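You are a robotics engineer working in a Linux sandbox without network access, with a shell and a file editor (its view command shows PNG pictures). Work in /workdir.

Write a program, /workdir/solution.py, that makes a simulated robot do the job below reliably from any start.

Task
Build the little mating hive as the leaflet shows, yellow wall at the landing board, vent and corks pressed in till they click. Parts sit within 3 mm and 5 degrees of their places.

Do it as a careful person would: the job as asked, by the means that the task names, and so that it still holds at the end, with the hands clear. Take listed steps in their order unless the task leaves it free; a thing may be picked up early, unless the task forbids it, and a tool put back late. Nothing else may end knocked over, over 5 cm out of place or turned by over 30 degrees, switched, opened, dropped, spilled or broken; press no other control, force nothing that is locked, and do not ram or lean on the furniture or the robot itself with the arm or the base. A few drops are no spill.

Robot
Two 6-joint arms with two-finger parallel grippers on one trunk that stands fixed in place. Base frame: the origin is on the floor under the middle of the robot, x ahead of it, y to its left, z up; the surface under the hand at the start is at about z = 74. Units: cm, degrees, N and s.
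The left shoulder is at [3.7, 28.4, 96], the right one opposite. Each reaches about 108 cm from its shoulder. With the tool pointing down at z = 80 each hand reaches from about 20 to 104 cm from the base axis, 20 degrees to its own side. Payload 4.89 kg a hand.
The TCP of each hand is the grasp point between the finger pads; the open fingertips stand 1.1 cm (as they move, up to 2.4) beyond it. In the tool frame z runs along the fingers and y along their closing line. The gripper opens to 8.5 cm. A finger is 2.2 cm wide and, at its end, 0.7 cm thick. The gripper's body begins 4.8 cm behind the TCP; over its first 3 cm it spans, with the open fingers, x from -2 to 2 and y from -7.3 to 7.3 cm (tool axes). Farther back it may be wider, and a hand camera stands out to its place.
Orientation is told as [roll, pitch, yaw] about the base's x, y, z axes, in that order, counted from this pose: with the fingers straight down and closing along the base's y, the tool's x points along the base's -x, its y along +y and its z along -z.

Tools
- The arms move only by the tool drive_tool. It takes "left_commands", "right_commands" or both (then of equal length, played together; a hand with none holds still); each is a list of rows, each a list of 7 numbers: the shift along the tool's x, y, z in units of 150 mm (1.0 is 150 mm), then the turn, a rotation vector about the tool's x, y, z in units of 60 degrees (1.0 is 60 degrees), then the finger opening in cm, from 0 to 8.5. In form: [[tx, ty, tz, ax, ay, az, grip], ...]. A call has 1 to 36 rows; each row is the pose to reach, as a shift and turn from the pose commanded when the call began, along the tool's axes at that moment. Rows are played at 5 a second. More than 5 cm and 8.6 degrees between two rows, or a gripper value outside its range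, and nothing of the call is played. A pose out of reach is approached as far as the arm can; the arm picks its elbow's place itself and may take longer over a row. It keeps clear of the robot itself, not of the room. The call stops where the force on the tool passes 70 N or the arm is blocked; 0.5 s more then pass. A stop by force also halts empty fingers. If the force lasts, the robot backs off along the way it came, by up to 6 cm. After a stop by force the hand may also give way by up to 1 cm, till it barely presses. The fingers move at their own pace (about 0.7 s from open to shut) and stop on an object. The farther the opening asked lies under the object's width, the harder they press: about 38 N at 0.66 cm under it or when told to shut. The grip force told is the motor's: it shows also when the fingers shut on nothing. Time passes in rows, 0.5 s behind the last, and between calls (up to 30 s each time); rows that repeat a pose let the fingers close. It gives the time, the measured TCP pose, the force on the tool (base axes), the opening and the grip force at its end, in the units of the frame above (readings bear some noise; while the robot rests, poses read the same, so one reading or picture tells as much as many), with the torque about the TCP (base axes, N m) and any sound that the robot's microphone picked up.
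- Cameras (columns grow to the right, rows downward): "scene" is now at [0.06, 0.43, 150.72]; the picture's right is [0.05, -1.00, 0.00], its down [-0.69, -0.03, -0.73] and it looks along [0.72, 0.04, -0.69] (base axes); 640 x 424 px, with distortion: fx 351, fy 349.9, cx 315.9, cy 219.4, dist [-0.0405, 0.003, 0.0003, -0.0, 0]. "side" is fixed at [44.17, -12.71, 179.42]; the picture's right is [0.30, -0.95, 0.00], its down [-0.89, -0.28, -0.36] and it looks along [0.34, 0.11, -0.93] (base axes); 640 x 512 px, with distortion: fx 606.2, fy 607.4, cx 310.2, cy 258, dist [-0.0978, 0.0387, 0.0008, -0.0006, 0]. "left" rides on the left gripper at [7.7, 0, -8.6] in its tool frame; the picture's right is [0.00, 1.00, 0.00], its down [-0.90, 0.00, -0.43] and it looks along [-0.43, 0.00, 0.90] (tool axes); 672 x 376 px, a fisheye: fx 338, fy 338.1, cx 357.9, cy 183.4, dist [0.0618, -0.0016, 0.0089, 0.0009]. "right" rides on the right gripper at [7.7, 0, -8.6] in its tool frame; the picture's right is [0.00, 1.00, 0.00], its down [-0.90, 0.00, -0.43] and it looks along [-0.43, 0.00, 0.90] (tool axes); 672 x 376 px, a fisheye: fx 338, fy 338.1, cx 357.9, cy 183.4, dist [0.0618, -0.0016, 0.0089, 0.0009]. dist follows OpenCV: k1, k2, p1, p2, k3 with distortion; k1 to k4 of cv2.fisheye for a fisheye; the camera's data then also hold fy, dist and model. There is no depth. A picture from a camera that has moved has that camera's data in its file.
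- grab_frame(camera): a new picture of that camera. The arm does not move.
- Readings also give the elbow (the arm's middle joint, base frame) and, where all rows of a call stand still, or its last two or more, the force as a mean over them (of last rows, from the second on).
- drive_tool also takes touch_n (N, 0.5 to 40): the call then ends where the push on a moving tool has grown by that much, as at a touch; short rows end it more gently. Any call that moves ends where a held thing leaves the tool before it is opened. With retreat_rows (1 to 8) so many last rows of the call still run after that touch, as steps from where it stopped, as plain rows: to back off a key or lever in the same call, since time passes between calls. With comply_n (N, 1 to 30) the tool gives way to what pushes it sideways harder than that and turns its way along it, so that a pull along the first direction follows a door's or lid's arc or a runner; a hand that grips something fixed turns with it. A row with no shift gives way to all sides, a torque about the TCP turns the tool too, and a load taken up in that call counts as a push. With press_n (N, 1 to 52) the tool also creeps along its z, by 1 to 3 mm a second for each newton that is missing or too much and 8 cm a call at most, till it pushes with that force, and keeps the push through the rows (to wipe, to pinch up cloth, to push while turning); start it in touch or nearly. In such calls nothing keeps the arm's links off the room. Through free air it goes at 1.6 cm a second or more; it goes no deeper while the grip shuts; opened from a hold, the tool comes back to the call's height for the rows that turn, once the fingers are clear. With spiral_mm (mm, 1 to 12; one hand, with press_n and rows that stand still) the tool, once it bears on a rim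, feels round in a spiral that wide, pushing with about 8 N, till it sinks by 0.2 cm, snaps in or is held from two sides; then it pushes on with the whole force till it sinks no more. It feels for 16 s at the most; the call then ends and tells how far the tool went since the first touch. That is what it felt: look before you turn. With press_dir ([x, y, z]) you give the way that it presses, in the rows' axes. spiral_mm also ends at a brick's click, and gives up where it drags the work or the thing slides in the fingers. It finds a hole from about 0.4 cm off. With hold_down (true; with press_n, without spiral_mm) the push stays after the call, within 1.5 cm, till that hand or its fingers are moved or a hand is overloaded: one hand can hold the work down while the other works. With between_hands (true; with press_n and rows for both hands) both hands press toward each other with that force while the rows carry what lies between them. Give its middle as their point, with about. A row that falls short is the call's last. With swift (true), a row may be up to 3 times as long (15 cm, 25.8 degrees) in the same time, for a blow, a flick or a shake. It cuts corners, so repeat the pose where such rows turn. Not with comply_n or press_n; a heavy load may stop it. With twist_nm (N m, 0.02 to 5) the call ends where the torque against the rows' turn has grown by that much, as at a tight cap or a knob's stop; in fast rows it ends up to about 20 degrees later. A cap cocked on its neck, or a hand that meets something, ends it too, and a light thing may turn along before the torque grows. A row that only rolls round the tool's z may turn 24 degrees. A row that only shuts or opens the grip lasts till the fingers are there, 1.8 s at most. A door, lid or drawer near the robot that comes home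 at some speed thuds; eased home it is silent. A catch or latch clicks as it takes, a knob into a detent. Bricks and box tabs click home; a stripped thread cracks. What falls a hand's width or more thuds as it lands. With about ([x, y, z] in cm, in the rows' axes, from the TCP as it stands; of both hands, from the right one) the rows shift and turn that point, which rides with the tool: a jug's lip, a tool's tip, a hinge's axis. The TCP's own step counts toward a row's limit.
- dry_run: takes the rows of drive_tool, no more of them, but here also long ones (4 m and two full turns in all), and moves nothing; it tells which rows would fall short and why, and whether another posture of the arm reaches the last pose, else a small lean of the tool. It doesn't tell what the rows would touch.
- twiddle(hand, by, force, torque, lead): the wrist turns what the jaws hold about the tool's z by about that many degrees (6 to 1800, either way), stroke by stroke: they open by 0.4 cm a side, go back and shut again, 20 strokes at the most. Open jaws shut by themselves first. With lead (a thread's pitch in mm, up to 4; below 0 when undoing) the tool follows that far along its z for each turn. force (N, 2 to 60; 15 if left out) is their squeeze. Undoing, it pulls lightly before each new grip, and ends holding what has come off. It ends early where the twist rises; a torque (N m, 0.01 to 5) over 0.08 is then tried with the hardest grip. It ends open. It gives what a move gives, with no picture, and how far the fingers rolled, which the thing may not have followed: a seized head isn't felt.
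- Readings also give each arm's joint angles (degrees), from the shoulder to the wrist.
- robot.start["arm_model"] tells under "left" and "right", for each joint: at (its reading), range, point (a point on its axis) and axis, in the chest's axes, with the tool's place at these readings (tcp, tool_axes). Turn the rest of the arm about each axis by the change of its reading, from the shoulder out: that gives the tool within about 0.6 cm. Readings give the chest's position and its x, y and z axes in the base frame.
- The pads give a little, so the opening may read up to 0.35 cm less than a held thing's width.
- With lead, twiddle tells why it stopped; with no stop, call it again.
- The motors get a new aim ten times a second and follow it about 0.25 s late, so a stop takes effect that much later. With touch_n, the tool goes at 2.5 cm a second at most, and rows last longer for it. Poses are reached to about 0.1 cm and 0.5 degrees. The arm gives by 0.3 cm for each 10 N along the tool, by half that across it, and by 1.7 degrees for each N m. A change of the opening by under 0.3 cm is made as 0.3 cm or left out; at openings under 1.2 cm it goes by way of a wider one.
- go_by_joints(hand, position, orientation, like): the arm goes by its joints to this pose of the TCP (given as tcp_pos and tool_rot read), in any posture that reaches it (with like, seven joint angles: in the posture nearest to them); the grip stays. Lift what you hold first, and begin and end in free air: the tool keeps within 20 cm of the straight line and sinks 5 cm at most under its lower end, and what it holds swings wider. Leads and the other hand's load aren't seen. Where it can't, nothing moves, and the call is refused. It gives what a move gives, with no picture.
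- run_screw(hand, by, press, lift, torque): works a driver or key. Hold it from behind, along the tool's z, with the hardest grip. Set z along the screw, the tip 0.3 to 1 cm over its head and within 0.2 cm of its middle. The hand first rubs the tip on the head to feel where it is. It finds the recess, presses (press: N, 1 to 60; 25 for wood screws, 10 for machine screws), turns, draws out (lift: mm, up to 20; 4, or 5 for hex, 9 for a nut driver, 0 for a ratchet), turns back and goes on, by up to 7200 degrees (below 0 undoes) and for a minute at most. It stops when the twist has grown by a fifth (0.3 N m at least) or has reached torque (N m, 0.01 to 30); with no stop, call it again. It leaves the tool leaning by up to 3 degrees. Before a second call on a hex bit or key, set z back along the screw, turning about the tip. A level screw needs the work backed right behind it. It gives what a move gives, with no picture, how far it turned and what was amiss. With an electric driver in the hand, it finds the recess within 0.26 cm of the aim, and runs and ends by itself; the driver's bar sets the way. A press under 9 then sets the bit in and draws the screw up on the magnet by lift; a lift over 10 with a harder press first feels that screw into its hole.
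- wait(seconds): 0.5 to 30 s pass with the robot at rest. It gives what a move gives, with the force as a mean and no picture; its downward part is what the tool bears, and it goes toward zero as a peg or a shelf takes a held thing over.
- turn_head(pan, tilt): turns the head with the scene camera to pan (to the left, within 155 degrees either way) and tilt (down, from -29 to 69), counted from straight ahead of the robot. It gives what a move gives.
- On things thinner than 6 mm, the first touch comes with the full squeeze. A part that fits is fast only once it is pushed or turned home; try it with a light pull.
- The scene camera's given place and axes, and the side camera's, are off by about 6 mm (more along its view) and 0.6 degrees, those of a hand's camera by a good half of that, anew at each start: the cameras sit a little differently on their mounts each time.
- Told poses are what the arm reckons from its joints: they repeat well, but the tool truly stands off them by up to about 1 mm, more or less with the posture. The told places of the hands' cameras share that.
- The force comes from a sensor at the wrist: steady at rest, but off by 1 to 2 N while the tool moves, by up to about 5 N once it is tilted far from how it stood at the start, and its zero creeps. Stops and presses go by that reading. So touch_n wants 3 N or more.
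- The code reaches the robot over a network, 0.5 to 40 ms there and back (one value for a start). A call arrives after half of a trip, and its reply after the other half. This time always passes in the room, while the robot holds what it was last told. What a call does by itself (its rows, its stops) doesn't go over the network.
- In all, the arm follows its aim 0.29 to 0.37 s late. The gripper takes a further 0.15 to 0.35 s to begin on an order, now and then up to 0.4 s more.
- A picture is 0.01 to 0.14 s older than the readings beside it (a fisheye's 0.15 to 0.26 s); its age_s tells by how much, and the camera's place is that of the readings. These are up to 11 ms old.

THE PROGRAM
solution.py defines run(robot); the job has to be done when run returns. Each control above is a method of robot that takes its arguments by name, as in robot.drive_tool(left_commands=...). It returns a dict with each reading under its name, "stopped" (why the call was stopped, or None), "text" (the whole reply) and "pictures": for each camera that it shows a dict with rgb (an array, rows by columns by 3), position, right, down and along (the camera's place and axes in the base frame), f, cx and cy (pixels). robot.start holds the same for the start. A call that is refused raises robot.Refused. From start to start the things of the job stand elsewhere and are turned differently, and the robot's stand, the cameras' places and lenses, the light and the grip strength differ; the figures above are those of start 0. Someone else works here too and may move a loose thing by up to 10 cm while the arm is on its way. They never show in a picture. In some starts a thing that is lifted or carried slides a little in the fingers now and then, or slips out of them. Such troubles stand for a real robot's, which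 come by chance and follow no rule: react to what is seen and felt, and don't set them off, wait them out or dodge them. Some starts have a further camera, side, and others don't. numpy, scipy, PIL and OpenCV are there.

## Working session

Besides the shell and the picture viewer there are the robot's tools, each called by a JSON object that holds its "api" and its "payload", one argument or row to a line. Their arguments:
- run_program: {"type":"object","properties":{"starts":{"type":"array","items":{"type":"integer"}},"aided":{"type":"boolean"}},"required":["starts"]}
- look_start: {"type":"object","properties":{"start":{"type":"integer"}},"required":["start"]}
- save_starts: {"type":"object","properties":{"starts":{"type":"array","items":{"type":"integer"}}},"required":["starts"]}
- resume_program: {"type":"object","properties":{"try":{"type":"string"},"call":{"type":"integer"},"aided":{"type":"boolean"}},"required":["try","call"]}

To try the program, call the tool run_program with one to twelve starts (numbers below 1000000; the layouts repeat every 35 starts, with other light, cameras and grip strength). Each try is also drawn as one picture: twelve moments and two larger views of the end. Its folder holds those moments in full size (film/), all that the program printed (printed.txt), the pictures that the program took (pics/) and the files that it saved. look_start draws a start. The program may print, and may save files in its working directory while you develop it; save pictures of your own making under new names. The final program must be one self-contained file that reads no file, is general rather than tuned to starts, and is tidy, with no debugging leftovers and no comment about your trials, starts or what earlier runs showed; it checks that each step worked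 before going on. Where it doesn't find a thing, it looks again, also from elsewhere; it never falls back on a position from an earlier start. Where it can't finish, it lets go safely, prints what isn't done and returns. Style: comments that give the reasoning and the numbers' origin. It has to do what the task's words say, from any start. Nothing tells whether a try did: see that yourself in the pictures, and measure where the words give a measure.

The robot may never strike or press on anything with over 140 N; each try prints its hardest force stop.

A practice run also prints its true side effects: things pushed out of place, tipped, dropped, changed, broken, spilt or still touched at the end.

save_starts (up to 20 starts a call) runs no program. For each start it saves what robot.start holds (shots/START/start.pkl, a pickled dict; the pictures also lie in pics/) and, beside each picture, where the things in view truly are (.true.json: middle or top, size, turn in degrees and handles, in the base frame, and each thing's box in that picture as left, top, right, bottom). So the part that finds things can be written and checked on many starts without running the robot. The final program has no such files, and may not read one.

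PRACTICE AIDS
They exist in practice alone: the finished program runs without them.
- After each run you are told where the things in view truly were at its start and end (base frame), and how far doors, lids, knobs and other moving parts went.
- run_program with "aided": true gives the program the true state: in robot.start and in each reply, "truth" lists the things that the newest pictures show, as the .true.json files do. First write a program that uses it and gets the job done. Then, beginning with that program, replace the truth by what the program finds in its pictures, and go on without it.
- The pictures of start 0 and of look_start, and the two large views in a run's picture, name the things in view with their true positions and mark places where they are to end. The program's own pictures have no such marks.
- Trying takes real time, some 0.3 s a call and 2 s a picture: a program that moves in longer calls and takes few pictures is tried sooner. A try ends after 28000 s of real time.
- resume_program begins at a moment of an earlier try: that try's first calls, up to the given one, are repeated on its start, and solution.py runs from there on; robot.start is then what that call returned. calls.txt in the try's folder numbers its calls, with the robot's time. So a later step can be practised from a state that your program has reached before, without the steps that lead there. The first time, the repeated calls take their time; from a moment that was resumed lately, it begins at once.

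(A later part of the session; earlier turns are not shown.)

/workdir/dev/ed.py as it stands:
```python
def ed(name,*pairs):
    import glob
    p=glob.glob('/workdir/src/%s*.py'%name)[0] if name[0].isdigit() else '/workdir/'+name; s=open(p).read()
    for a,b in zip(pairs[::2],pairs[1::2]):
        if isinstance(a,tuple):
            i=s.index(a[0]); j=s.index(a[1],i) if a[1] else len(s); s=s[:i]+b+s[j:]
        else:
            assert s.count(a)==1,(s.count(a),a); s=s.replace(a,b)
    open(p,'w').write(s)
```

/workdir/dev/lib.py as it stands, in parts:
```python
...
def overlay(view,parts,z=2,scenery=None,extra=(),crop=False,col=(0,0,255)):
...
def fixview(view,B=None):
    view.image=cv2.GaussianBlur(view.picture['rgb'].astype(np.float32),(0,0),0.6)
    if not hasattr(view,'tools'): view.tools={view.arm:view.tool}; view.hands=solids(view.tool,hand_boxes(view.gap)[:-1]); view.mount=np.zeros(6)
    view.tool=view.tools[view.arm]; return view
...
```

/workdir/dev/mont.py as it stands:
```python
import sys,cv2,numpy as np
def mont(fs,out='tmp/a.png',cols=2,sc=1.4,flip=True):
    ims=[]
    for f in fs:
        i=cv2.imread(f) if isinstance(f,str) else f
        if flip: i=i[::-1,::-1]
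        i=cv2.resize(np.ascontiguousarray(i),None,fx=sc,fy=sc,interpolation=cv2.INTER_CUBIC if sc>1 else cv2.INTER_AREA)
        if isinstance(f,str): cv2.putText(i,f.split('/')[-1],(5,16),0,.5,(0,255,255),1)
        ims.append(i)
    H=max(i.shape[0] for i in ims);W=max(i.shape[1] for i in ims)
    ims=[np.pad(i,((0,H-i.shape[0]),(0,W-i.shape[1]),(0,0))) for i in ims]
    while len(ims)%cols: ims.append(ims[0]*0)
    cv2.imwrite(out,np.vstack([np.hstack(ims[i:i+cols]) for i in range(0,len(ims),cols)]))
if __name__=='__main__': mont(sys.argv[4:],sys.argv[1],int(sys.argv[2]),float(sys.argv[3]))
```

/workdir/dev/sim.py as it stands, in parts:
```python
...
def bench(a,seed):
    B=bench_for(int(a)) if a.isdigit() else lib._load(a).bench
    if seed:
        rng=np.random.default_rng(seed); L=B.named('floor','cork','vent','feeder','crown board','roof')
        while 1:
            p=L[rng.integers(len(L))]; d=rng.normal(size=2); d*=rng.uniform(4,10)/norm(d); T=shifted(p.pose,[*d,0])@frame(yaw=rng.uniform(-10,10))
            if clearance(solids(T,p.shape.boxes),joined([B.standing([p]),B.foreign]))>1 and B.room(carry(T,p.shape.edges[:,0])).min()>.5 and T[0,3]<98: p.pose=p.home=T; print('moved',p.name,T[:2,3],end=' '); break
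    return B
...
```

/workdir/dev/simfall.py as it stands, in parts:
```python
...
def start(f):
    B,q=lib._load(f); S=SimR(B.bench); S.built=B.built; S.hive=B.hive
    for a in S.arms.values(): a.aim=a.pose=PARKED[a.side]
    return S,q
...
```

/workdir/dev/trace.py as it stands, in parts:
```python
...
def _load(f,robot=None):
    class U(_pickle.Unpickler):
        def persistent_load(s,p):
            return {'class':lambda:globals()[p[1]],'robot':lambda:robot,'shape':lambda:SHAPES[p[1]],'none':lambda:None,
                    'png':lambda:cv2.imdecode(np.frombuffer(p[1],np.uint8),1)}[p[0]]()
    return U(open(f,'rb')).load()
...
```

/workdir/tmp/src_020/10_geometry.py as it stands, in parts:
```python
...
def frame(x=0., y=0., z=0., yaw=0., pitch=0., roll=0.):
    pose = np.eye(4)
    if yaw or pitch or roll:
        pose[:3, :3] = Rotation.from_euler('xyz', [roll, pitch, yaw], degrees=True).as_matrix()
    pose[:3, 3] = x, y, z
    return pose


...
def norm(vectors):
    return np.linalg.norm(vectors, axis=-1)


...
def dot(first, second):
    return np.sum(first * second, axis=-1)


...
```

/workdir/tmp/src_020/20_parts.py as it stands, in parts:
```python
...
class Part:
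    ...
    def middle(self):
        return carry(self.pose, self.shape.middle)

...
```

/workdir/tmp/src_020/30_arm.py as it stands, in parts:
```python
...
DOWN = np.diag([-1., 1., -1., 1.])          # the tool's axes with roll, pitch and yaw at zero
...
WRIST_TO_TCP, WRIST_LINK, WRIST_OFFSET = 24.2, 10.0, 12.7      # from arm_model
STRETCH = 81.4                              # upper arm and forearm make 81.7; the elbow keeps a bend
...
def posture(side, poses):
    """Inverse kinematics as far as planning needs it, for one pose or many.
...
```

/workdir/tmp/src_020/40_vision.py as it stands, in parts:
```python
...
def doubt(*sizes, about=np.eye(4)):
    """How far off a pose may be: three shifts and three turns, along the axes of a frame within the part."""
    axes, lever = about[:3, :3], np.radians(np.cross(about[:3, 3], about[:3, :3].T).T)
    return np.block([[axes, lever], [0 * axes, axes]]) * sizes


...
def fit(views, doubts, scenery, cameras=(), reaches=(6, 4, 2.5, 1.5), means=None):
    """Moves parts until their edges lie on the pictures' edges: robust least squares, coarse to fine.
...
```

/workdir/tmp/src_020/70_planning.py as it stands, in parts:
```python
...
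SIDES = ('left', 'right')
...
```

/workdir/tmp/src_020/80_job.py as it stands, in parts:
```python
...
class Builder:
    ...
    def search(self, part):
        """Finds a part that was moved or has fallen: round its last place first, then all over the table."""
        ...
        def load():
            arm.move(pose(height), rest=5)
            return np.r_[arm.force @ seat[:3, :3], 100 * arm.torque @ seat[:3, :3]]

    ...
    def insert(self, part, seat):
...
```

```bash
cd /workdir && ./py dev/sumd.py 020
```

```text
== 020_start107 367 END t=1473
   131 white wall: g DROP@138 [s0.75 e0.1 0/0] g ok
   274 excluder: g DROP@281 [s0.76 e0.1 85/85] [s0.54 e0.1 85/85] P@301 <317 the right arm did not arrive: None> <328 the right arm did not arrive: None> <339 the right arm did not arrive: None> **SKIPPED**
== 020_start108 477 END t=1853
   163 yellow wall: g DROP@170 [s0.74 e0.0 0/0] g <186 the part slipped out of the right hand> [s0.73 e0.1 0/0] g ok
   290 excluder: g DROP@297 [s0.49 e0.1 90/90] [s0.38 e0.1 90/90] [s0.22 e26.8 90/0] [s0.52 e0.1 90/90] [s0.41 e0.1 90/90] P@348 g ok
   426 frame: g DROP@433 [s0.70 e0.1 69/70] [s0.58 e0.1 69/70] P@451 <460 the right arm did not arrive: None> <463 the right arm did not arrive: None> <466 the right arm did not arrive: None> **SKIPPED**
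== 020_start109 807 END t=3355
   34 vent: g DROP@41 [s0.63 e0.2 180/180] [s0.37 e0.2 180/180] [s0.22 e11.1 180/0] [s0.67 e0.1 180/180] [s0.37 e0.2 180/180] [s0.18 e11.3 180/0] [s0.68 ?] [s0.38 e0.2 180/180] [s0.18 e11.3 180/0] [s0.42 e49.7 180/58] [s0.35 e49.6 180/56] [s0.18 e11.3 180/0] [s0.20 e23.1 180/147] [s0.18 e11.3 180/0] [s0.35 e62.0 180/48] [s0.23 e59.3 180/0] [s0.22 e54.8 180/120] [s0.38 e23.3 180/110] [s0.27 e23.3 180/110] [s0.18 e11.3 180/0] [s0.38 e49.6 180/45] [s0.32 e49.7 180/45] [s0.18 e11.3 180/0] [s0.42 e49.9 180/50] [s0.37 e49.6 180/65] [s0.18 e11.3 180/0] [s0.29 e58.2 180/120] [s0.23 e59.7 180/57] [s0.43 e66.2 180/139] [s0.43 e66.2 180/86] P@134 <136 the vent is not where it should be> [s0.49 e65.9 180/129] [s0.36 e66.6 180/125] [s0.01 e11.3 180/0] [s0.46 e66.1 180/54] [s0.39 e66.1 180/54] [s0.37 e66.4 180/98] [s0.37 e66.7 180/140] [s0.36 e49.7 180/61] [s0.26 e50.7 180/116] [s0.33 e57.4 180/46] [s0.35 e56.2 180/118] [s0.34 e70.4 180/32] [s0.40 e70.7 180/115] [s0.18 e11.4 180/0] [s0.39 e69.2 180/72] [s0.09 e69.1 180/72] [s0.27 e61.7 180/75] [s0.29 e27.5 180/100] [s0.18 e11.4 180/0] [s0.39 e69.2 180/73] [s0.10 e69.1 180/73] [s0.30 e67.7 180/78] [s0.20 e18.6 180/90] [s0.18 e11.4 180/0] [s0.73 ?] [s0.40 ?] [s0.18 e11.4 180/0] [s0.45 e50.0 180/58] [s0.39 e50.1 180/54] [s0.51 e54.8 180/130] [s0.50 e54.9 180/130] <228 cannot get hold of the fallen vent> <246 cannot get hold of the fallen vent> **SKIPPED**
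   273 end wall: g DROP@280 [s0.13 e21.0 0/0] [s0.07 e2.9 8/0] [s0.81 e0.2 8/172] [s0.61 e0.2 8/172] P@316 g ok
   623 frame: g DROP@630 [s0.72 e0.5 0/0] g ok
   724 cork: g DROP@731 [s0.75 e0.1 0/0] [s0.52 e0.0 0/0] g ok
== 020_start110 899 END t=3237
   147 white wall: g DROP@154 [s0.74 e0.1 0/0] g ok
   193 yellow wall: g DROP@200 [s0.46 ?] [s0.62 e0.2 0/0] g ok
   247 gate: g DROP@256 [s0.74 e0.1 94/90] [s0.56 e0.1 94/90] <276 cannot get hold of the fallen gate> <293 cannot get hold of the fallen gate> **SKIPPED**
   334 excluder: g DROP@341 [s0.66 e0.2 4/4] [s0.68 e0.2 4/4] P@361 g ok
   507 frame: g DROP@514 [s0.71 e0.2 0/0] g ok
   556 crown board: g DROP@563 [s0.78 e0.1 0/0] g ok
   600 cork: g DROP@607 [s0.51 e0.1 22/23] [s0.33 e0.1 22/23] [s0.02 e18.0 22/0] [s0.49 e0.1 22/24] [s0.35 e0.1 22/24] [s0.40 e13.6 22/90] [s0.25 e11.6 22/88] [s0.49 e0.1 22/24] [s0.37 e0.1 22/24] [s0.39 e11.1 22/93] [s0.22 e0.6 22/0] [s0.35 e0.6 22/0] [s0.37 e0.1 22/22] [s0.02 e17.9 22/0] [s0.49 e0.1 22/24] [s0.37 e0.0 22/24] [s0.02 e17.9 22/0] [s0.49 e0.1 22/24] [s0.38 e0.0 22/24] [s0.02 e17.9 22/0] [s0.49 e0.1 22/24] [s0.32 e0.1 22/24] [s0.02 e17.9 22/0] [s0.49 e0.1 22/24] [s0.34 e0.1 22/24] [s0.02 e17.9 22/0] [s0.49 e0.1 22/24] [s0.37 e0.1 22/24] [s0.02 e17.9 22/0] [s0.49 e0.1 22/24] [s0.34 e0.1 22/24] [s0.02 e17.9 22/0] [s0.49 e0.1 22/24] [s0.36 e0.0 22/24] [s0.02 e17.9 22/0] [s0.49 e0.1 22/24] [s0.35 e0.1 22/24] [s0.02 e17.9 22/0] [s0.49 e0.1 22/24] [s0.41 e0.1 22/24] P@785 g ok
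   842 roof: g <845 the roof is not where it should be> [s0.82 e0.0 0/0] g DROP@859 [s0.84 e0.1 0/0] g ok
== 020_start111 644 END t=2365
   128 white wall: g DROP@135 [s0.79 e0.5 0/0] g ok
   207 gate: g DROP@215 [s0.31 e42.2 180/141] [s0.34 e46.0 180/90] [s0.18 e30.5 180/0] [s0.48 e0.1 180/180] [s0.34 ?] [s0.65 e23.9 180/90] [s0.57 e23.8 180/90] <275 cannot get hold of the fallen gate> <294 cannot get hold of the fallen gate> **SKIPPED**
   294 feeder: g DROP@300 [s0.79 e0.1 0/0] g ok
   446 frame: g DROP@453 [s0.76 e0.1 0/0] g ok
   526 crown board: g DROP@534 [s0.74 e0.1 0/0] g ok
== 020_start112 233 END t=1535
   70 end wall: g DROP@77 [s0.75 e0.1 0/0] g ok
   114 end wall: g DROP@121 [s0.79 e0.1 0/0] <131 no room to move the end wall to> <149 no room to move the end wall to> <167 no room to move the end wall to> **SKIPPED**
   197 yellow wall: g DROP@204 [s0.12 e23.7 87/0] [s0.08 e11.6 87/0] [s0.18 e7.3 87/80] [s0.12 e23.7 87/0] [s0.12 e23.7 87/0] [s0.07 e11.6 87/0] [s0.17 e11.7 87/53] [s0.12 e23.7 87/0] [s0.12 e23.7 87/0] [s0.07 e11.6 87/0] [s0.21 e31.5 87/73] [s0.14 e26.7 87/36] [s0.19 e48.3 87/76] [s0.12 e23.7 87/0] [s0.19 e31.8 87/75] [s0.15 e34.2 87/79] [s0.29 e44.3 87/98] [s0.12 e23.7 87/0] [s0.19 e53.8 87/111] [s0.16 e51.0 87/76] [s0.18 e53.8 87/111] [s0.21 e53.6 87/80] [s0.12 e23.7 87/0] [s0.07 e11.6 87/0] [s0.12 e23.7 87/0] [s0.07 e11.6 87/0] <232 cannot find the yellow wall> **SKIPPED**
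== 020_start114  70 END t=599
   g g <42 the part slipped out of the left hand> [s0.11 e12.8 28/0] [s0.09 e12.8 28/0] [s0.09 e12.8 28/0] [s0.09 e12.8 28/0] [s0.09 e12.8 28/0] [s0.09 e12.8 28/0] [s0.09 e12.8 28/0] [s0.09 e12.8 28/0] [s0.09 e12.8 28/0] [s0.09 e12.8 28/0] [s0.09 e12.8 28/0] [s0.09 e12.8 28/0] [s0.09 e12.8 28/0] <69 cannot find the floor> **SKIPPED**
== 020_start116 829 END t=2831
   g DROP@25 [s0.44 e47.3 0/90] [s0.37 e47.1 0/84] [s0.33 e48.9 0/121] [s0.22 e48.3 0/112] [s0.57 e65.3 0/180] [s0.55 e65.2 0/180] P@81 [s0.34 e20.0 0/6] [s0.15 e21.8 0/66] [s0.14 e18.1 0/0] [s0.52 e18.0 0/92] [s0.52 e18.0 0/92] P@145 [s0.55 e17.1 0/0] [s0.66 e17.2 0/0] g g
   211 vent: g DROP@218 [s0.67 e0.1 0/0] [s0.53 e0.2 0/0] g ok
   258 end wall: g DROP@265 [s0.74 e0.0 46/135] [s0.64 e0.1 46/135] P@285 g ok
   358 white wall: g DROP@365 [s0.85 e0.0 0/0] g ok
   403 yellow wall: g DROP@410 [s0.71 e0.1 8/8] [s0.60 e0.1 8/8] P@430 g ok
   501 feeder: g DROP@509 [s0.74 e0.1 0/0] g ok
```

```bash
cd /workdir && cat dev/rep.py; sed -n '/^301/,/^317/p' runs/020_start107/log.txt | cut -c1-200 | head; grep -E "^(313|314|315|316|317) " runs/020_start107/replies.txt | sed 's/left_[^|]*|//g' | cut -c1-700;  grep -E "^(457|458|459|460) " runs/020_start108/replies.txt | sed 's/left_[^|]*|//g' | cut -c1-700; ./py -c "
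import pickle; s=pickle.load(open('shots/0/start.pkl','rb')); print(s['arm_model']['right'])"
```

```text
import sys,re
run,a,b=sys.argv[1],int(sys.argv[2]),int(sys.argv[3]); side=sys.argv[4] if len(sys.argv)>4 else None
for l in open(f'/workdir/runs/{run}/replies.txt'):
    m=re.match(r'(\d+) ',l)
    if not m or not a<=int(m[1])<=b: continue
    s=side or ('left' if 'left' in l.split('time_s')[0] else 'right')
    g=lambda k:(re.search(k+r': (\[[^\]]*\]|[\d.]+)',l) or [0,''])[1]
    print(l.split(' time_s')[0].strip().replace('drive_tool ','').replace('_commands','')[:60],g('time_s'),g(s+'_tcp_pos'),g(s+'_tool_rot'),'F',g(s+'_contact_force'),g(s+'_mean force'),'T',g(s+'_wrist_torque'),g(s+'_finger_gap'),g(s+'_grasp_force'),l.split('head pan')[-1].split('|',1)[-1].strip()[:150] if 'head pan' in l else '')
301   guess excluder [ 72.69 -11.83  76.58] up [0.94 0.32 0.08] sup 0.54 hits 342 TRUE-est [0.12 0.02 0.05] yaw -11.8 tilt 85 (est 85.4) z [75.8, 77.5]
301   sight#301 frame  sup 0.67 hits 428 + [ 0.05 -0.03  0.    0.    0.    0.36] TRUE-est [-0.04  0.06  0.  ] yaw -0.2 tilt 0 (est 0.0) z [75.8, 84.2]
301   sight#301 frame  sup 0.72 hits 358 + [ 0.03 -0.06  0.    0.    0.   -0.03] TRUE-est [-0.01  0.06  0.  ] yaw 0.0 tilt 0 (est 0.0) z [75.8, 84.2]
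301 PLAN excluder (68.21 -13.36 76.19 y108.8) right grip [6.14 0.99 9.05] PINCH w0.9 along [ 0.42 -0.91  0.  ] close [-0. -0. -1.]; world along [-0.06  0.4  -0.91] drop 0 cost 3.4
303   sight#303 excluder  sup 0.69 hits 71 [ 0.1   0.01 -0.07 -0.01  0.28  0.02] TRUE-est [-0.01  0.01  0.12] yaw -12.1 tilt 85 (est 85.4) z [75.8, 77.5]
307    stand [ 64.  -25.5  74. ] [0. 0. 1.]
311   sight#311 excluder held sup 0.50 hits 58 + [-0.01 -0.   -0.1  -0.03 -0.1   0.45] TRUE-est [0.08 0.04 0.2 ] yaw -0.5 tilt 1 (est 0.3) z [79.6, 89.1]
311    slid 0.52 [-0.02 -0.04 -0.1  -0.03 -0.1   0.96] TRUE-est [0.08 0.07 0.2 ] yaw -1.1 tilt 1 (est 0.3) z [79.6, 89.1]
311    slid 0.54 [-0.57 -0.62 -1.11 -0.76  0.72  0.01] TRUE-est [0.55 0.57 1.23] yaw -0.1 tilt 1 (est 0.9) z [79.6, 89.1]
317    TROUBLE the right arm did not arrive: None
313 drive_tool {'right_commands': 3} time_s: 768.3 |         right_tcp_pos: [63.31, -19.23, 86.91] | right_tool_rot: [-89.3, 0.1, 114.6] | right_contact_force: [0.0, -1.2, 0.4] | right_wrist_torque: [-0.08, 0.19, 0.19] | right_finger_gap: 0.91 | right_grasp_force: 47.6 | right_joint angles: [-1.2, 61.5, 0.0, 122.1, 272.8, 64.3, -90.4] | right_elbow: [43.29, -42.1, 116.3] | right hand out of reach, approached as far as the arm can: row 1 (row 1: joint 4 at its end (1 is at the shoulder); short by 0.8 cm and 1.0 degrees) | right joints allow a turn about the tool's z of: [260.0, -80.0] | chest position: [0.0, 0.01, 96.01] | chest axes: [[1.0, 0.0, 0.0], [0.0, 1.0, 0.0], [0.0, 0.0, 1.0]] | head
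314 drive_tool {'right_commands': 21, 'touch_n': 3} time_s: 769.3 |         right_tcp_pos: [63.32, -19.26, 86.79] | right_tool_rot: [-89.3, 0.1, 114.6] | right_contact_force: [0.1, -1.1, 0.3] | right_wrist_torque: [-0.08, 0.19, 0.17] | right_finger_gap: 0.91 | right_grasp_force: 47.5 | right_joint angles: [-1.2, 61.6, 0.0, 122.0, 272.9, 64.3, -90.4] | right_elbow: [43.41, -42.09, 116.2] | right hand out of reach, approached as far as the arm can: row 1 (row 1: joint 4 at its end (1 is at the shoulder); short by 0.4 cm and 1.0 degrees) | right joints allow a turn about the tool's z of: [260.0, -80.0] | chest position: [0.0, 0.01, 96.01] | chest axes: [[1.0, 0.0, 0.0], [0.0, 1.0, 0.0], [0.0, 0
315 drive_tool {'right_commands': 6} time_s: 771.2 |          right_tcp_pos: [63.34, -19.24, 89.79] | right_tool_rot: [-89.3, 0.1, 114.6] | right_contact_force: [-0.1, -1.3, -0.4] | right_mean force: [-0.14, -1.28, -0.23] | right_wrist_torque: [-0.04, 0.11, 0.18] | right_finger_gap: 0.91 | right_grasp_force: 47.9 | right_joint angles: [-1.1, 56.8, 0.0, 124.1, 270.2, 64.3, -90.4] | right_elbow: [41.6, -41.99, 119.3] | right joints allow a turn about the tool's z of: [260.0, -80.0] | chest position: [0.0, 0.01, 96.01] | chest axes: [[1.0, 0.0, 0.0], [0.0, 1.0, 0.0], [0.0, 0.0, 1.0]] | head pan, tilt: [4.4, 43.6]
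316 drive_tool {'right_commands': 7} time_s: 772.5 |         right_tcp_pos: [63.27, -19.23, 86.99] | right_tool_rot: [-89.3, 0.1, 114.6] | right_contact_force: [-0.1, -0.9, 0.2] | right_wrist_torque: [-0.09, 0.18, 0.15] | right_finger_gap: 0.91 | right_grasp_force: 47.7 | right_joint angles: [-1.2, 61.4, 0.0, 122.2, 272.8, 64.2, -90.4] | right_elbow: [43.3, -42.1, 116.39] | right hand out of reach, approached as far as the arm can: row 3 (row 3: joint 4 at its end (1 is at the shoulder); short by 1.5 cm and 1.0 degrees) | right joints allow a turn about the tool's z of: [260.0, -80.0] | chest position: [0.0, 0.01, 96.01] | chest axes: [[1.0, 0.0, 0.0], [0.0, 1.0, 0.0], [0.0, 0.0, 1.0]] | hea
317 drive_tool {'right_commands': 5} time_s: 773.5 |         right_tcp_pos: [63.36, -19.22, 86.68] | right_tool_rot: [-89.3, 0.1, 114.6] | right_contact_force: [-0.4, -1.3, 0.3] | right_wrist_torque: [-0.1, 0.18, 0.18] | right_finger_gap: 0.91 | right_grasp_force: 47.7 | right_joint angles: [-1.1, 61.8, 0.0, 121.8, 272.9, 64.3, -90.4] | right_elbow: [43.51, -41.99, 116.09] | right hand out of reach, approached as far as the arm can: row 1 (row 1: joint 4 at its end (1 is at the shoulder); short by 1.3 cm and 1.0 degrees) | right joints allow a turn about the tool's z of: [260.0, -80.0] | chest position: [0.0, 0.01, 96.01] | chest axes: [[1.0, 0.0, 0.0], [0.0, 1.0, 0.0], [0.0, 0.0, 1.0]] | he
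457 drive_tool {'right_commands': 6} time_s: 1120.5 |          right_tcp_pos: [86.3, -10.52, 81.04] | right_tool_rot: [-20.0, -13.9, 16.9] | right_contact_force: [0.5, 0.5, -0.5] | right_mean force: [0.19, 0.6, -0.17] | right_wrist_torque: [-0.08, 0.08, -0.03] | right_finger_gap: 0.96 | right_grasp_force: 46.9 | right_joint angles: [18.1, 58.1, 0.0, 58.6, 130.2, 110.3, 1.2] | right_elbow: [40.1, -30.09, 118.52] | right joints allow a turn about the tool's z of: [170.0, -170.0] | chest position: [0.0, -0.01, 96.0] | chest axes: [[1.0, 0.0, 0.0], [0.0, 1.0, 0.0], [0.0, 0.0, 1.0]] | head pan, tilt: [4.6, 42.1]
458 drive_tool {'right_commands': 29} time_s: 1126.5 |         right_tcp_pos: [65.22, -31.98, 89.67] | right_tool_rot: [-89.3, 0.0, 104.8] | right_contact_force: [-0.5, -0.2, -0.4] | right_wrist_torque: [0.12, 0.1, 0.06] | right_finger_gap: 0.96 | right_grasp_force: 46.9 | right_joint angles: [-15.8, 57.1, 0.0, 126.4, 272.7, 59.4, -90.4] | right_elbow: [40.51, -51.0, 119.1] | right hand out of reach, approached as far as the arm can: row 24 (row 24: joint 4 at its end (1 is at the shoulder); short by 2.1 cm and 1.0 degrees) | right joints allow a turn about the tool's z of: [260.0, -80.0] | chest position: [0.0, -0.01, 96.0] | chest axes: [[1.0, 0.0, 0.0], [0.0, 1.0, 0.0], [0.0, 0.0, 1.0]] |
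459 drive_tool {'right_commands': 6} time_s: 1127.4 |         right_tcp_pos: [65.25, -31.98, 89.28] | right_tool_rot: [-89.3, 0.0, 104.8] | right_contact_force: [-0.5, -0.1, -0.2] | right_wrist_torque: [0.1, 0.13, 0.05] | right_finger_gap: 0.96 | right_grasp_force: 47.2 | right_joint angles: [-15.7, 57.8, 0.0, 126.1, 273.0, 59.4, -90.4] | right_elbow: [40.83, -51.1, 118.71] | right hand out of reach, approached as far as the arm can: row 1 (row 1: joint 4 at its end (1 is at the shoulder); short by 0.8 cm and 1.0 degrees) | right joints allow a turn about the tool's z of: [260.0, -80.0] | chest position: [0.0, -0.01, 96.0] | chest axes: [[1.0, 0.0, 0.0], [0.0, 1.0, 0.0], [0.0, 0.0, 1.0]] | h
460 drive_tool {'right_commands': 5} time_s: 1128.3 |         right_tcp_pos: [65.34, -32.07, 89.01] | right_tool_rot: [-88.9, 0.0, 105.2] | right_contact_force: [-0.8, -0.4, -0.6] | right_wrist_torque: [0.11, 0.07, 0.08] | right_finger_gap: 0.96 | right_grasp_force: 46.4 | right_joint angles: [-16.1, 57.9, 0.0, 125.9, 272.6, 58.8, -90.6] | right_elbow: [40.8, -51.3, 118.6] | right hand out of reach, approached as far as the arm can: row 1 (row 1: joint 4 at its end (1 is at the shoulder); short by 1.6 cm and 1.0 degrees) | right joints allow a turn about the tool's z of: [260.0, -80.0] | chest position: [0.0, -0.01, 96.0] | chest axes: [[1.0, 0.0, 0.0], [0.0, 1.0, 0.0], [0.0, 0.0, 1.0]] | he
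{'at': [-1.03, 8.97, 0.0, 92.81, 101.78, 89.99, -1.02], 'range': [[-170.0, 170.0], [-95.0, 112.0], [0.0, 0.0], [2.0, 164.0], [-66.0, 273.0], [-170.0, 170.0], [-175.0, 175.0]], 'point': [[6.0, -42.0, 0.0], [6.25, -28.2, 0.0], [6.25, -28.2, 0.0], [12.64, -41.42, 41.98], [51.0, -42.11, 33.98], [51.23, -29.41, 33.98], [61.23, -29.59, 23.98]], 'axis': [[0.0, 0.0, 1.0], [0.0181, 0.9998, 0.0], [0.0, 0.0, 0.0], [0.0181, 0.9998, 0.0], [-0.0181, -0.9998, 0.0], [-0.9998, 0.0181, 0.0], [0.0, 0.0001, -1.0]], 'slides': [False, False, False, False, False, False, False], 'tcp': [61.23, -29.59, 9.77], 'tool_axes': [[-1.0, 0.0002, 0.0], [0.0002, 1.0, 0.0001], [0.0, 0.0001, -1.0]]}
```

```bash
cd /workdir && cat > tmp/e1.py <<'E'
import sys; sys.path.insert(0,'dev')
from ed import ed
ed('30','''STRETCH = 81.4                              # upper arm and forearm make 81.7; the elbow keeps a bend
TWIST = 168.0                               # the last joint ends at 175
''','''UPPER_ARM, FOREARM, STRETCH = 42.5, 39.2, 81.4                 # the elbow keeps a bend
BEND, TWIST = 266.0, 168.0                  # the first wrist joint ends at 273, the last one at 175
''',
'''    Gives the distance that upper arm and forearm span, the last joint's angle, the middle of
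    the wrist and the horizontal axis that the shoulder, elbow and first wrist joint share.
''','''    Gives the distance that upper arm and forearm span, the angles of the last and the first wrist joint,
    the middle of the wrist and the horizontal axis that the shoulder, elbow and first wrist joint share.
''',
('    stretch = norm(out - WRIST_LINK','def spare_reach'),'''    span, forward, back = out - WRIST_LINK * link + sign * WRIST_OFFSET * axis, np.cross(axis, [0, 0, 1]), -poses[..., :3, 0]
    stretch = norm(span)
    twist = np.degrees(np.arctan2(dot(back, np.cross(link, along)), dot(back, link)))
    bend = np.degrees(np.arctan2(dot(span, forward), span[..., 2]) + np.arctan2(link[..., 2], dot(link, forward))
                      + np.arccos(np.clip((stretch ** 2 + FOREARM ** 2 - UPPER_ARM ** 2) / (2 * stretch * FOREARM), -1, 1)))
    return stretch, twist, bend, wrist - WRIST_LINK * link, sign * axis


''','''    stretch, twist, _, axis = posture(side, poses)
''','''    stretch, twist, bend, _, axis = posture(side, poses)
''','TWIST - abs(twist), 50','TWIST - abs(twist), BEND - bend, 50','    _, _, wrist, axis = posture(side, pose)','    *_, wrist, axis = posture(side, pose)',
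'        _, twist, _, axis = posture(side, pose)','        _, twist, *_, axis = posture(side, pose)')
E
./py tmp/e1.py; cat > tmp/t1.py <<'E'
from lib import *
import lib,re
E=[]
for r in ('020_start107','020_start108','020_start116'):
  for l in open(f'runs/{r}/replies.txt'):
    for s in SIDES:
        m=re.search(s+r'_tcp_pos: (\[.*?\]).*?'+s+r'_tool_rot: (\[.*?\]).*?'+s+r'_joint angles: (\[.*?\])',l)
        if m:
            p,o,q=map(json.loads,m.groups()); T=frame(*p,o[2],o[1],o[0])@DOWN; st,tw,be,*_=posture(s,T); E.append((be-q[4],tw-q[6],q[4]))
E=np.array(E); print(E.min(0),E.max(0))
ims=[]
for f in [sorted(glob.glob('runs/020_start109/close*.pkl'))[0],sorted(glob.glob('runs/020_start110/close6*.pkl'))[0],sorted(glob.glob('runs/020_start111/close*.pkl'))[1]]:
    B,close,part,guess,views,th=lib._load(f); close=[fixview(v) for v in close]; views=[fixview(v) for v in views]
    fit(close,{guess:doubt(.3,.3,.3,5,5,5,about=frame(*guess.shape.middle))},B.bench.scenery); print(f,guess.support,len(close),len(views))
    ims.append(np.hstack([cv2.resize(overlay(v,[guess],z=5,scenery=B.bench.scenery,crop=True),(320,300)) for v in (close*4)[:4]]))
cv2.imwrite('tmp/g1.png',np.vstack(ims))
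E
./py tmp/t1.py
```

```text
[  -0.55 -227.79   74.7 ] [  0.77 335.53 273.1 ]
runs/020_start109/close061.pkl 0.32240457221811647 4 4
runs/020_start110/close627.pkl 0.37240842770353033 4 4
runs/020_start111/close264.pkl 0.3539261749650465 4 12
```

View /workdir/tmp/g1.png

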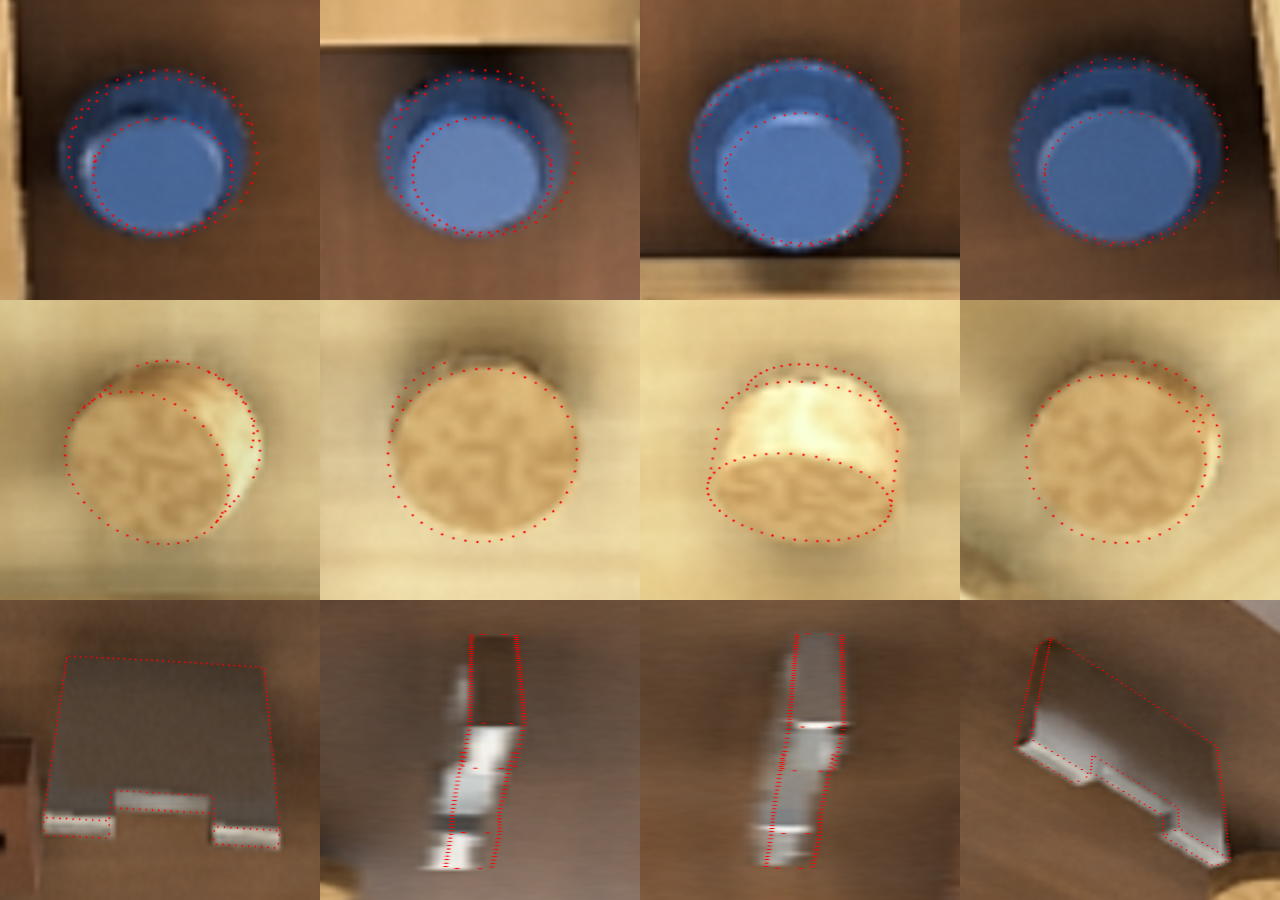

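```bash
cd /workdir && grep " guess " runs/020_start109/log.txt | awk '$0~/vent/' | grep -E "sup 0.(4|5)" | cut -c1-90; grep -E " guess |PLAN" runs/020_start116/log.txt | head -16 | cut -c1-150; grep -E " guess |TROUB" runs/020_start111/log.txt | sed -n 4,11p | cut -c1-130; cat > tmp/t1.py <<'E'
from lib import *
import lib
ims=[]
for f in ['runs/020_start112/'+x for x in ('views212.pkl',)]+sorted(glob.glob('runs/020_start114/views*.pkl'))[:1]+sorted(glob.glob('runs/020_start116/views*.pkl'))[:1]:
    B,views,part=lib._load(f)[:3]; print(f,part.middle(),len(views))
    ims.append(np.hstack([v.picture['rgb'][:,:,::-1] for v in (views*2)[:3:2]]))
cv2.imwrite('tmp/g1.png',np.vstack(ims))
E
ls runs/020_start112/views*; ./py tmp/t1.py
```

```text
101   guess vent [ 99.45 -47.27  76.02] up [ 0.85 -0.05  0.53] sup 0.42 hits 273 TRUE-est 
127   guess vent [99.47 23.6  75.27] up [ 0.77 -0.02  0.64] sup 0.42 hits 301 TRUE-est [ 2
130   guess vent [101.12  43.11  74.97] up [-0.65 -0.01 -0.76] sup 0.43 hits 229 TRUE-est 
134   guess vent [101.59  42.75  77.32] up [-0.99 -0.11  0.07] sup 0.43 hits 410 TRUE-est 
138   guess vent [96.56 45.41 79.46] up [-0.78  0.02 -0.63] sup 0.49 hits 52 TRUE-est [-12
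161   guess vent [100.92  43.15  75.29] up [ 0.81 -0.02  0.59] sup 0.46 hits 274 TRUE-est 
190   guess vent [97.44 50.44 78.96] up [-0.9   0.06 -0.43] sup 0.40 hits 99 TRUE-est [-8.
223   guess vent [ 64.38 -11.97  75.  ] up [ 0.  0. -1.] sup 0.40 hits 158 TRUE-est [ 0.12
223   guess vent [ 99.51 -47.74  75.93] up [ 0.85 -0.04  0.53] sup 0.45 hits 218 TRUE-est 
226   guess vent [107.36 -44.15  86.28] up [-0.76 -0.12 -0.64] sup 0.51 hits 130 TRUE-est 
228   guess vent [107.44 -44.25  86.28] up [-0.76 -0.12 -0.64] sup 0.50 hits 167 TRUE-est 
 18 PLAN cork (68.13 4.33 74.00 y5.8) right grip [0.   0.   3.06] tilt 0 drop 0 cost 0.0
 35   guess cork [ 66.15 -24.67  82.15] up [-0.98  0.22  0.  ] sup 0.44 hits 103 TRUE-est [  7.15 -45.51  10.81] yaw 10.3 tilt 0 (est 90.0) z [74.0, 7
 45   guess cork [ 66.1  -24.47  82.  ] up [-0.99  0.11  0.11] sup 0.37 hits 73 TRUE-est [  1.77 -46.82   4.76] yaw -30.7 tilt 0 (est 83.5) z [74.0, 7
 45   guess cork [ 87.6  -19.99  86.52] up [-0.28  0.81 -0.52] sup 0.33 hits 81 TRUE-est [  7.5  -14.22  46.2 ] yaw -43.6 tilt 0 (est 121.1) z [74.0, 
 53   guess cork [ 88.17 -19.02  86.16] up [ 0.03  0.92 -0.38] sup 0.22 hits 85 TRUE-est [-24.04   5.62  41.47] yaw 23.2 tilt 0 (est 112.4) z [74.0, 7
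 71   guess cork [ 66.51 -43.16  75.  ] up [ 0. -0. -1.] sup 0.57 hits 365 TRUE-est [ 59.53 -26.75  -0.  ] yaw 34.3 tilt 0 (est 180.0) z [74.0, 76.0]
 81   guess cork [ 66.45 -43.12  75.  ] up [ 0. -0. -1.] sup 0.55 hits 243 TRUE-est [ 59.52 -26.68  -0.  ] yaw 34.3 tilt 0 (est 180.0) z [74.0, 76.0]
 81 PLAN cork (66.45 -43.12 76.00 y-23.3) right grip [-1.25  0.   -0.35] PINCH w3.0 along [0.82 0.   0.57] close [-0. -1.  0.]; world along [ 0.75 -0.
107   guess cork [85.32 23.98 76.63] up [-0.07  0.08  0.99] sup 0.34 hits 105 TRUE-est [19.92  1.39 -0.47] yaw 9.7 tilt 0 (est 5.8) z [74.0, 76.0]
117   guess cork [86.45 27.03 78.15] up [ 0.91 -0.05  0.4 ] sup 0.15 hits 50 TRUE-est [  7.86   2.16 -20.17] yaw -43.4 tilt 0 (est 66.1) z [74.0, 76.0
117   guess cork [68.07  4.22 75.  ] up [0. 0. 1.] sup 0.14 hits 44 TRUE-est [-0.76 18.05  0.  ] yaw 5.2 tilt 0 (est 0.0) z [74.0, 76.0]
134   guess cork [69.2   4.45 75.42] up [ 1.    0.05 -0.03] sup 0.52 hits 400 TRUE-est [ 11.87 -13.28  -2.87] yaw 10.4 tilt 0 (est 91.9) z [74.0, 76.0
145   guess cork [69.25  4.52 75.42] up [ 1.    0.04 -0.03] sup 0.52 hits 169 TRUE-est [ 11.81 -13.23  -3.  ] yaw 10.6 tilt 0 (est 91.9) z [74.0, 76.0
145 PLAN cork (68.25 4.47 75.46 y84.4) left grip [1.75 0.   1.77] PINCH w3.0 along [-0.87  0.   -0.5 ] close [ 0. -1. -0.]; world along [-0.52 -0.22 -
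168   guess cork [68.21  5.2  75.  ] up [0. 0. 1.] sup 0.55 hits 176 TRUE-est [-2.69 16.91 -0.  ] yaw 10.9 tilt 0 (est 0.0) z [74.0, 76.0]
178   guess cork [68.28  5.16 75.  ] up [0. 0. 1.] sup 0.66 hits 237 TRUE-est [-3.32 16.84  0.  ] yaw 12.8 tilt 0 (est 0.0) z [74.0, 76.0]
225   guess gate [ 65.82 -28.57  80.78] up [ 0.36 -0.52 -0.77] sup 0.31 hits 105 TRUE-est [  2.77  37.01 -20.19] yaw -7.7 tilt 180
235   guess gate [ 64.87 -32.18  83.04] up [-1.    0.01 -0.  ] sup 0.34 hits 181 TRUE-est [-15.51 -43.19   3.34] yaw -4.0 tilt 180
235   guess gate [ 59.4  -17.11  78.4 ] up [-0.  0.  1.] sup 0.18 hits 40 TRUE-est [-30.42   2.23  -1.6 ] yaw -3.7 tilt 180 (est 0
253   guess gate [61.81 13.24 76.8 ] up [ 0. -0. -1.] sup 0.48 hits 564 TRUE-est [-0.06  0.02 -0.  ] yaw -0.4 tilt 180 (est 180.0)
264   guess gate [61.91 13.23 76.8 ] up [-0. -0. -1.] sup 0.34 hits 220 TRUE-est [-0.06  0.11  0.  ] yaw -1.4 tilt 180 (est nan) z
264   guess gate [67.89 -9.72 78.59] up [ 1.   -0.01  0.  ] sup 0.65 hits 232 TRUE-est [ 1.4  23.01 -6.24] yaw -14.1 tilt 180 (est
275   guess gate [67.96 -9.61 78.8 ] up [ 1.   -0.01 -0.  ] sup 0.57 hits 107 TRUE-est [ -2.24 -22.85  -6.28] yaw -30.8 tilt 180 (
275    TROUBLE cannot get hold of the fallen gate
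runs/020_start112/views087.pkl
runs/020_start112/views131.pkl
runs/020_start112/views214.pklTraceback (most recent call last):
  File "/workdir/tmp/t1.py", line 5, in <module>
    B,views,part=lib._load(f)[:3]; print(f,part.middle(),len(views))
                 ~~~~~~~~~^^^
  File "<string>", line 22, in _load
FileNotFoundError: [Errno 2] No such file or directory: 'runs/020_start112/views212.pkl'
```

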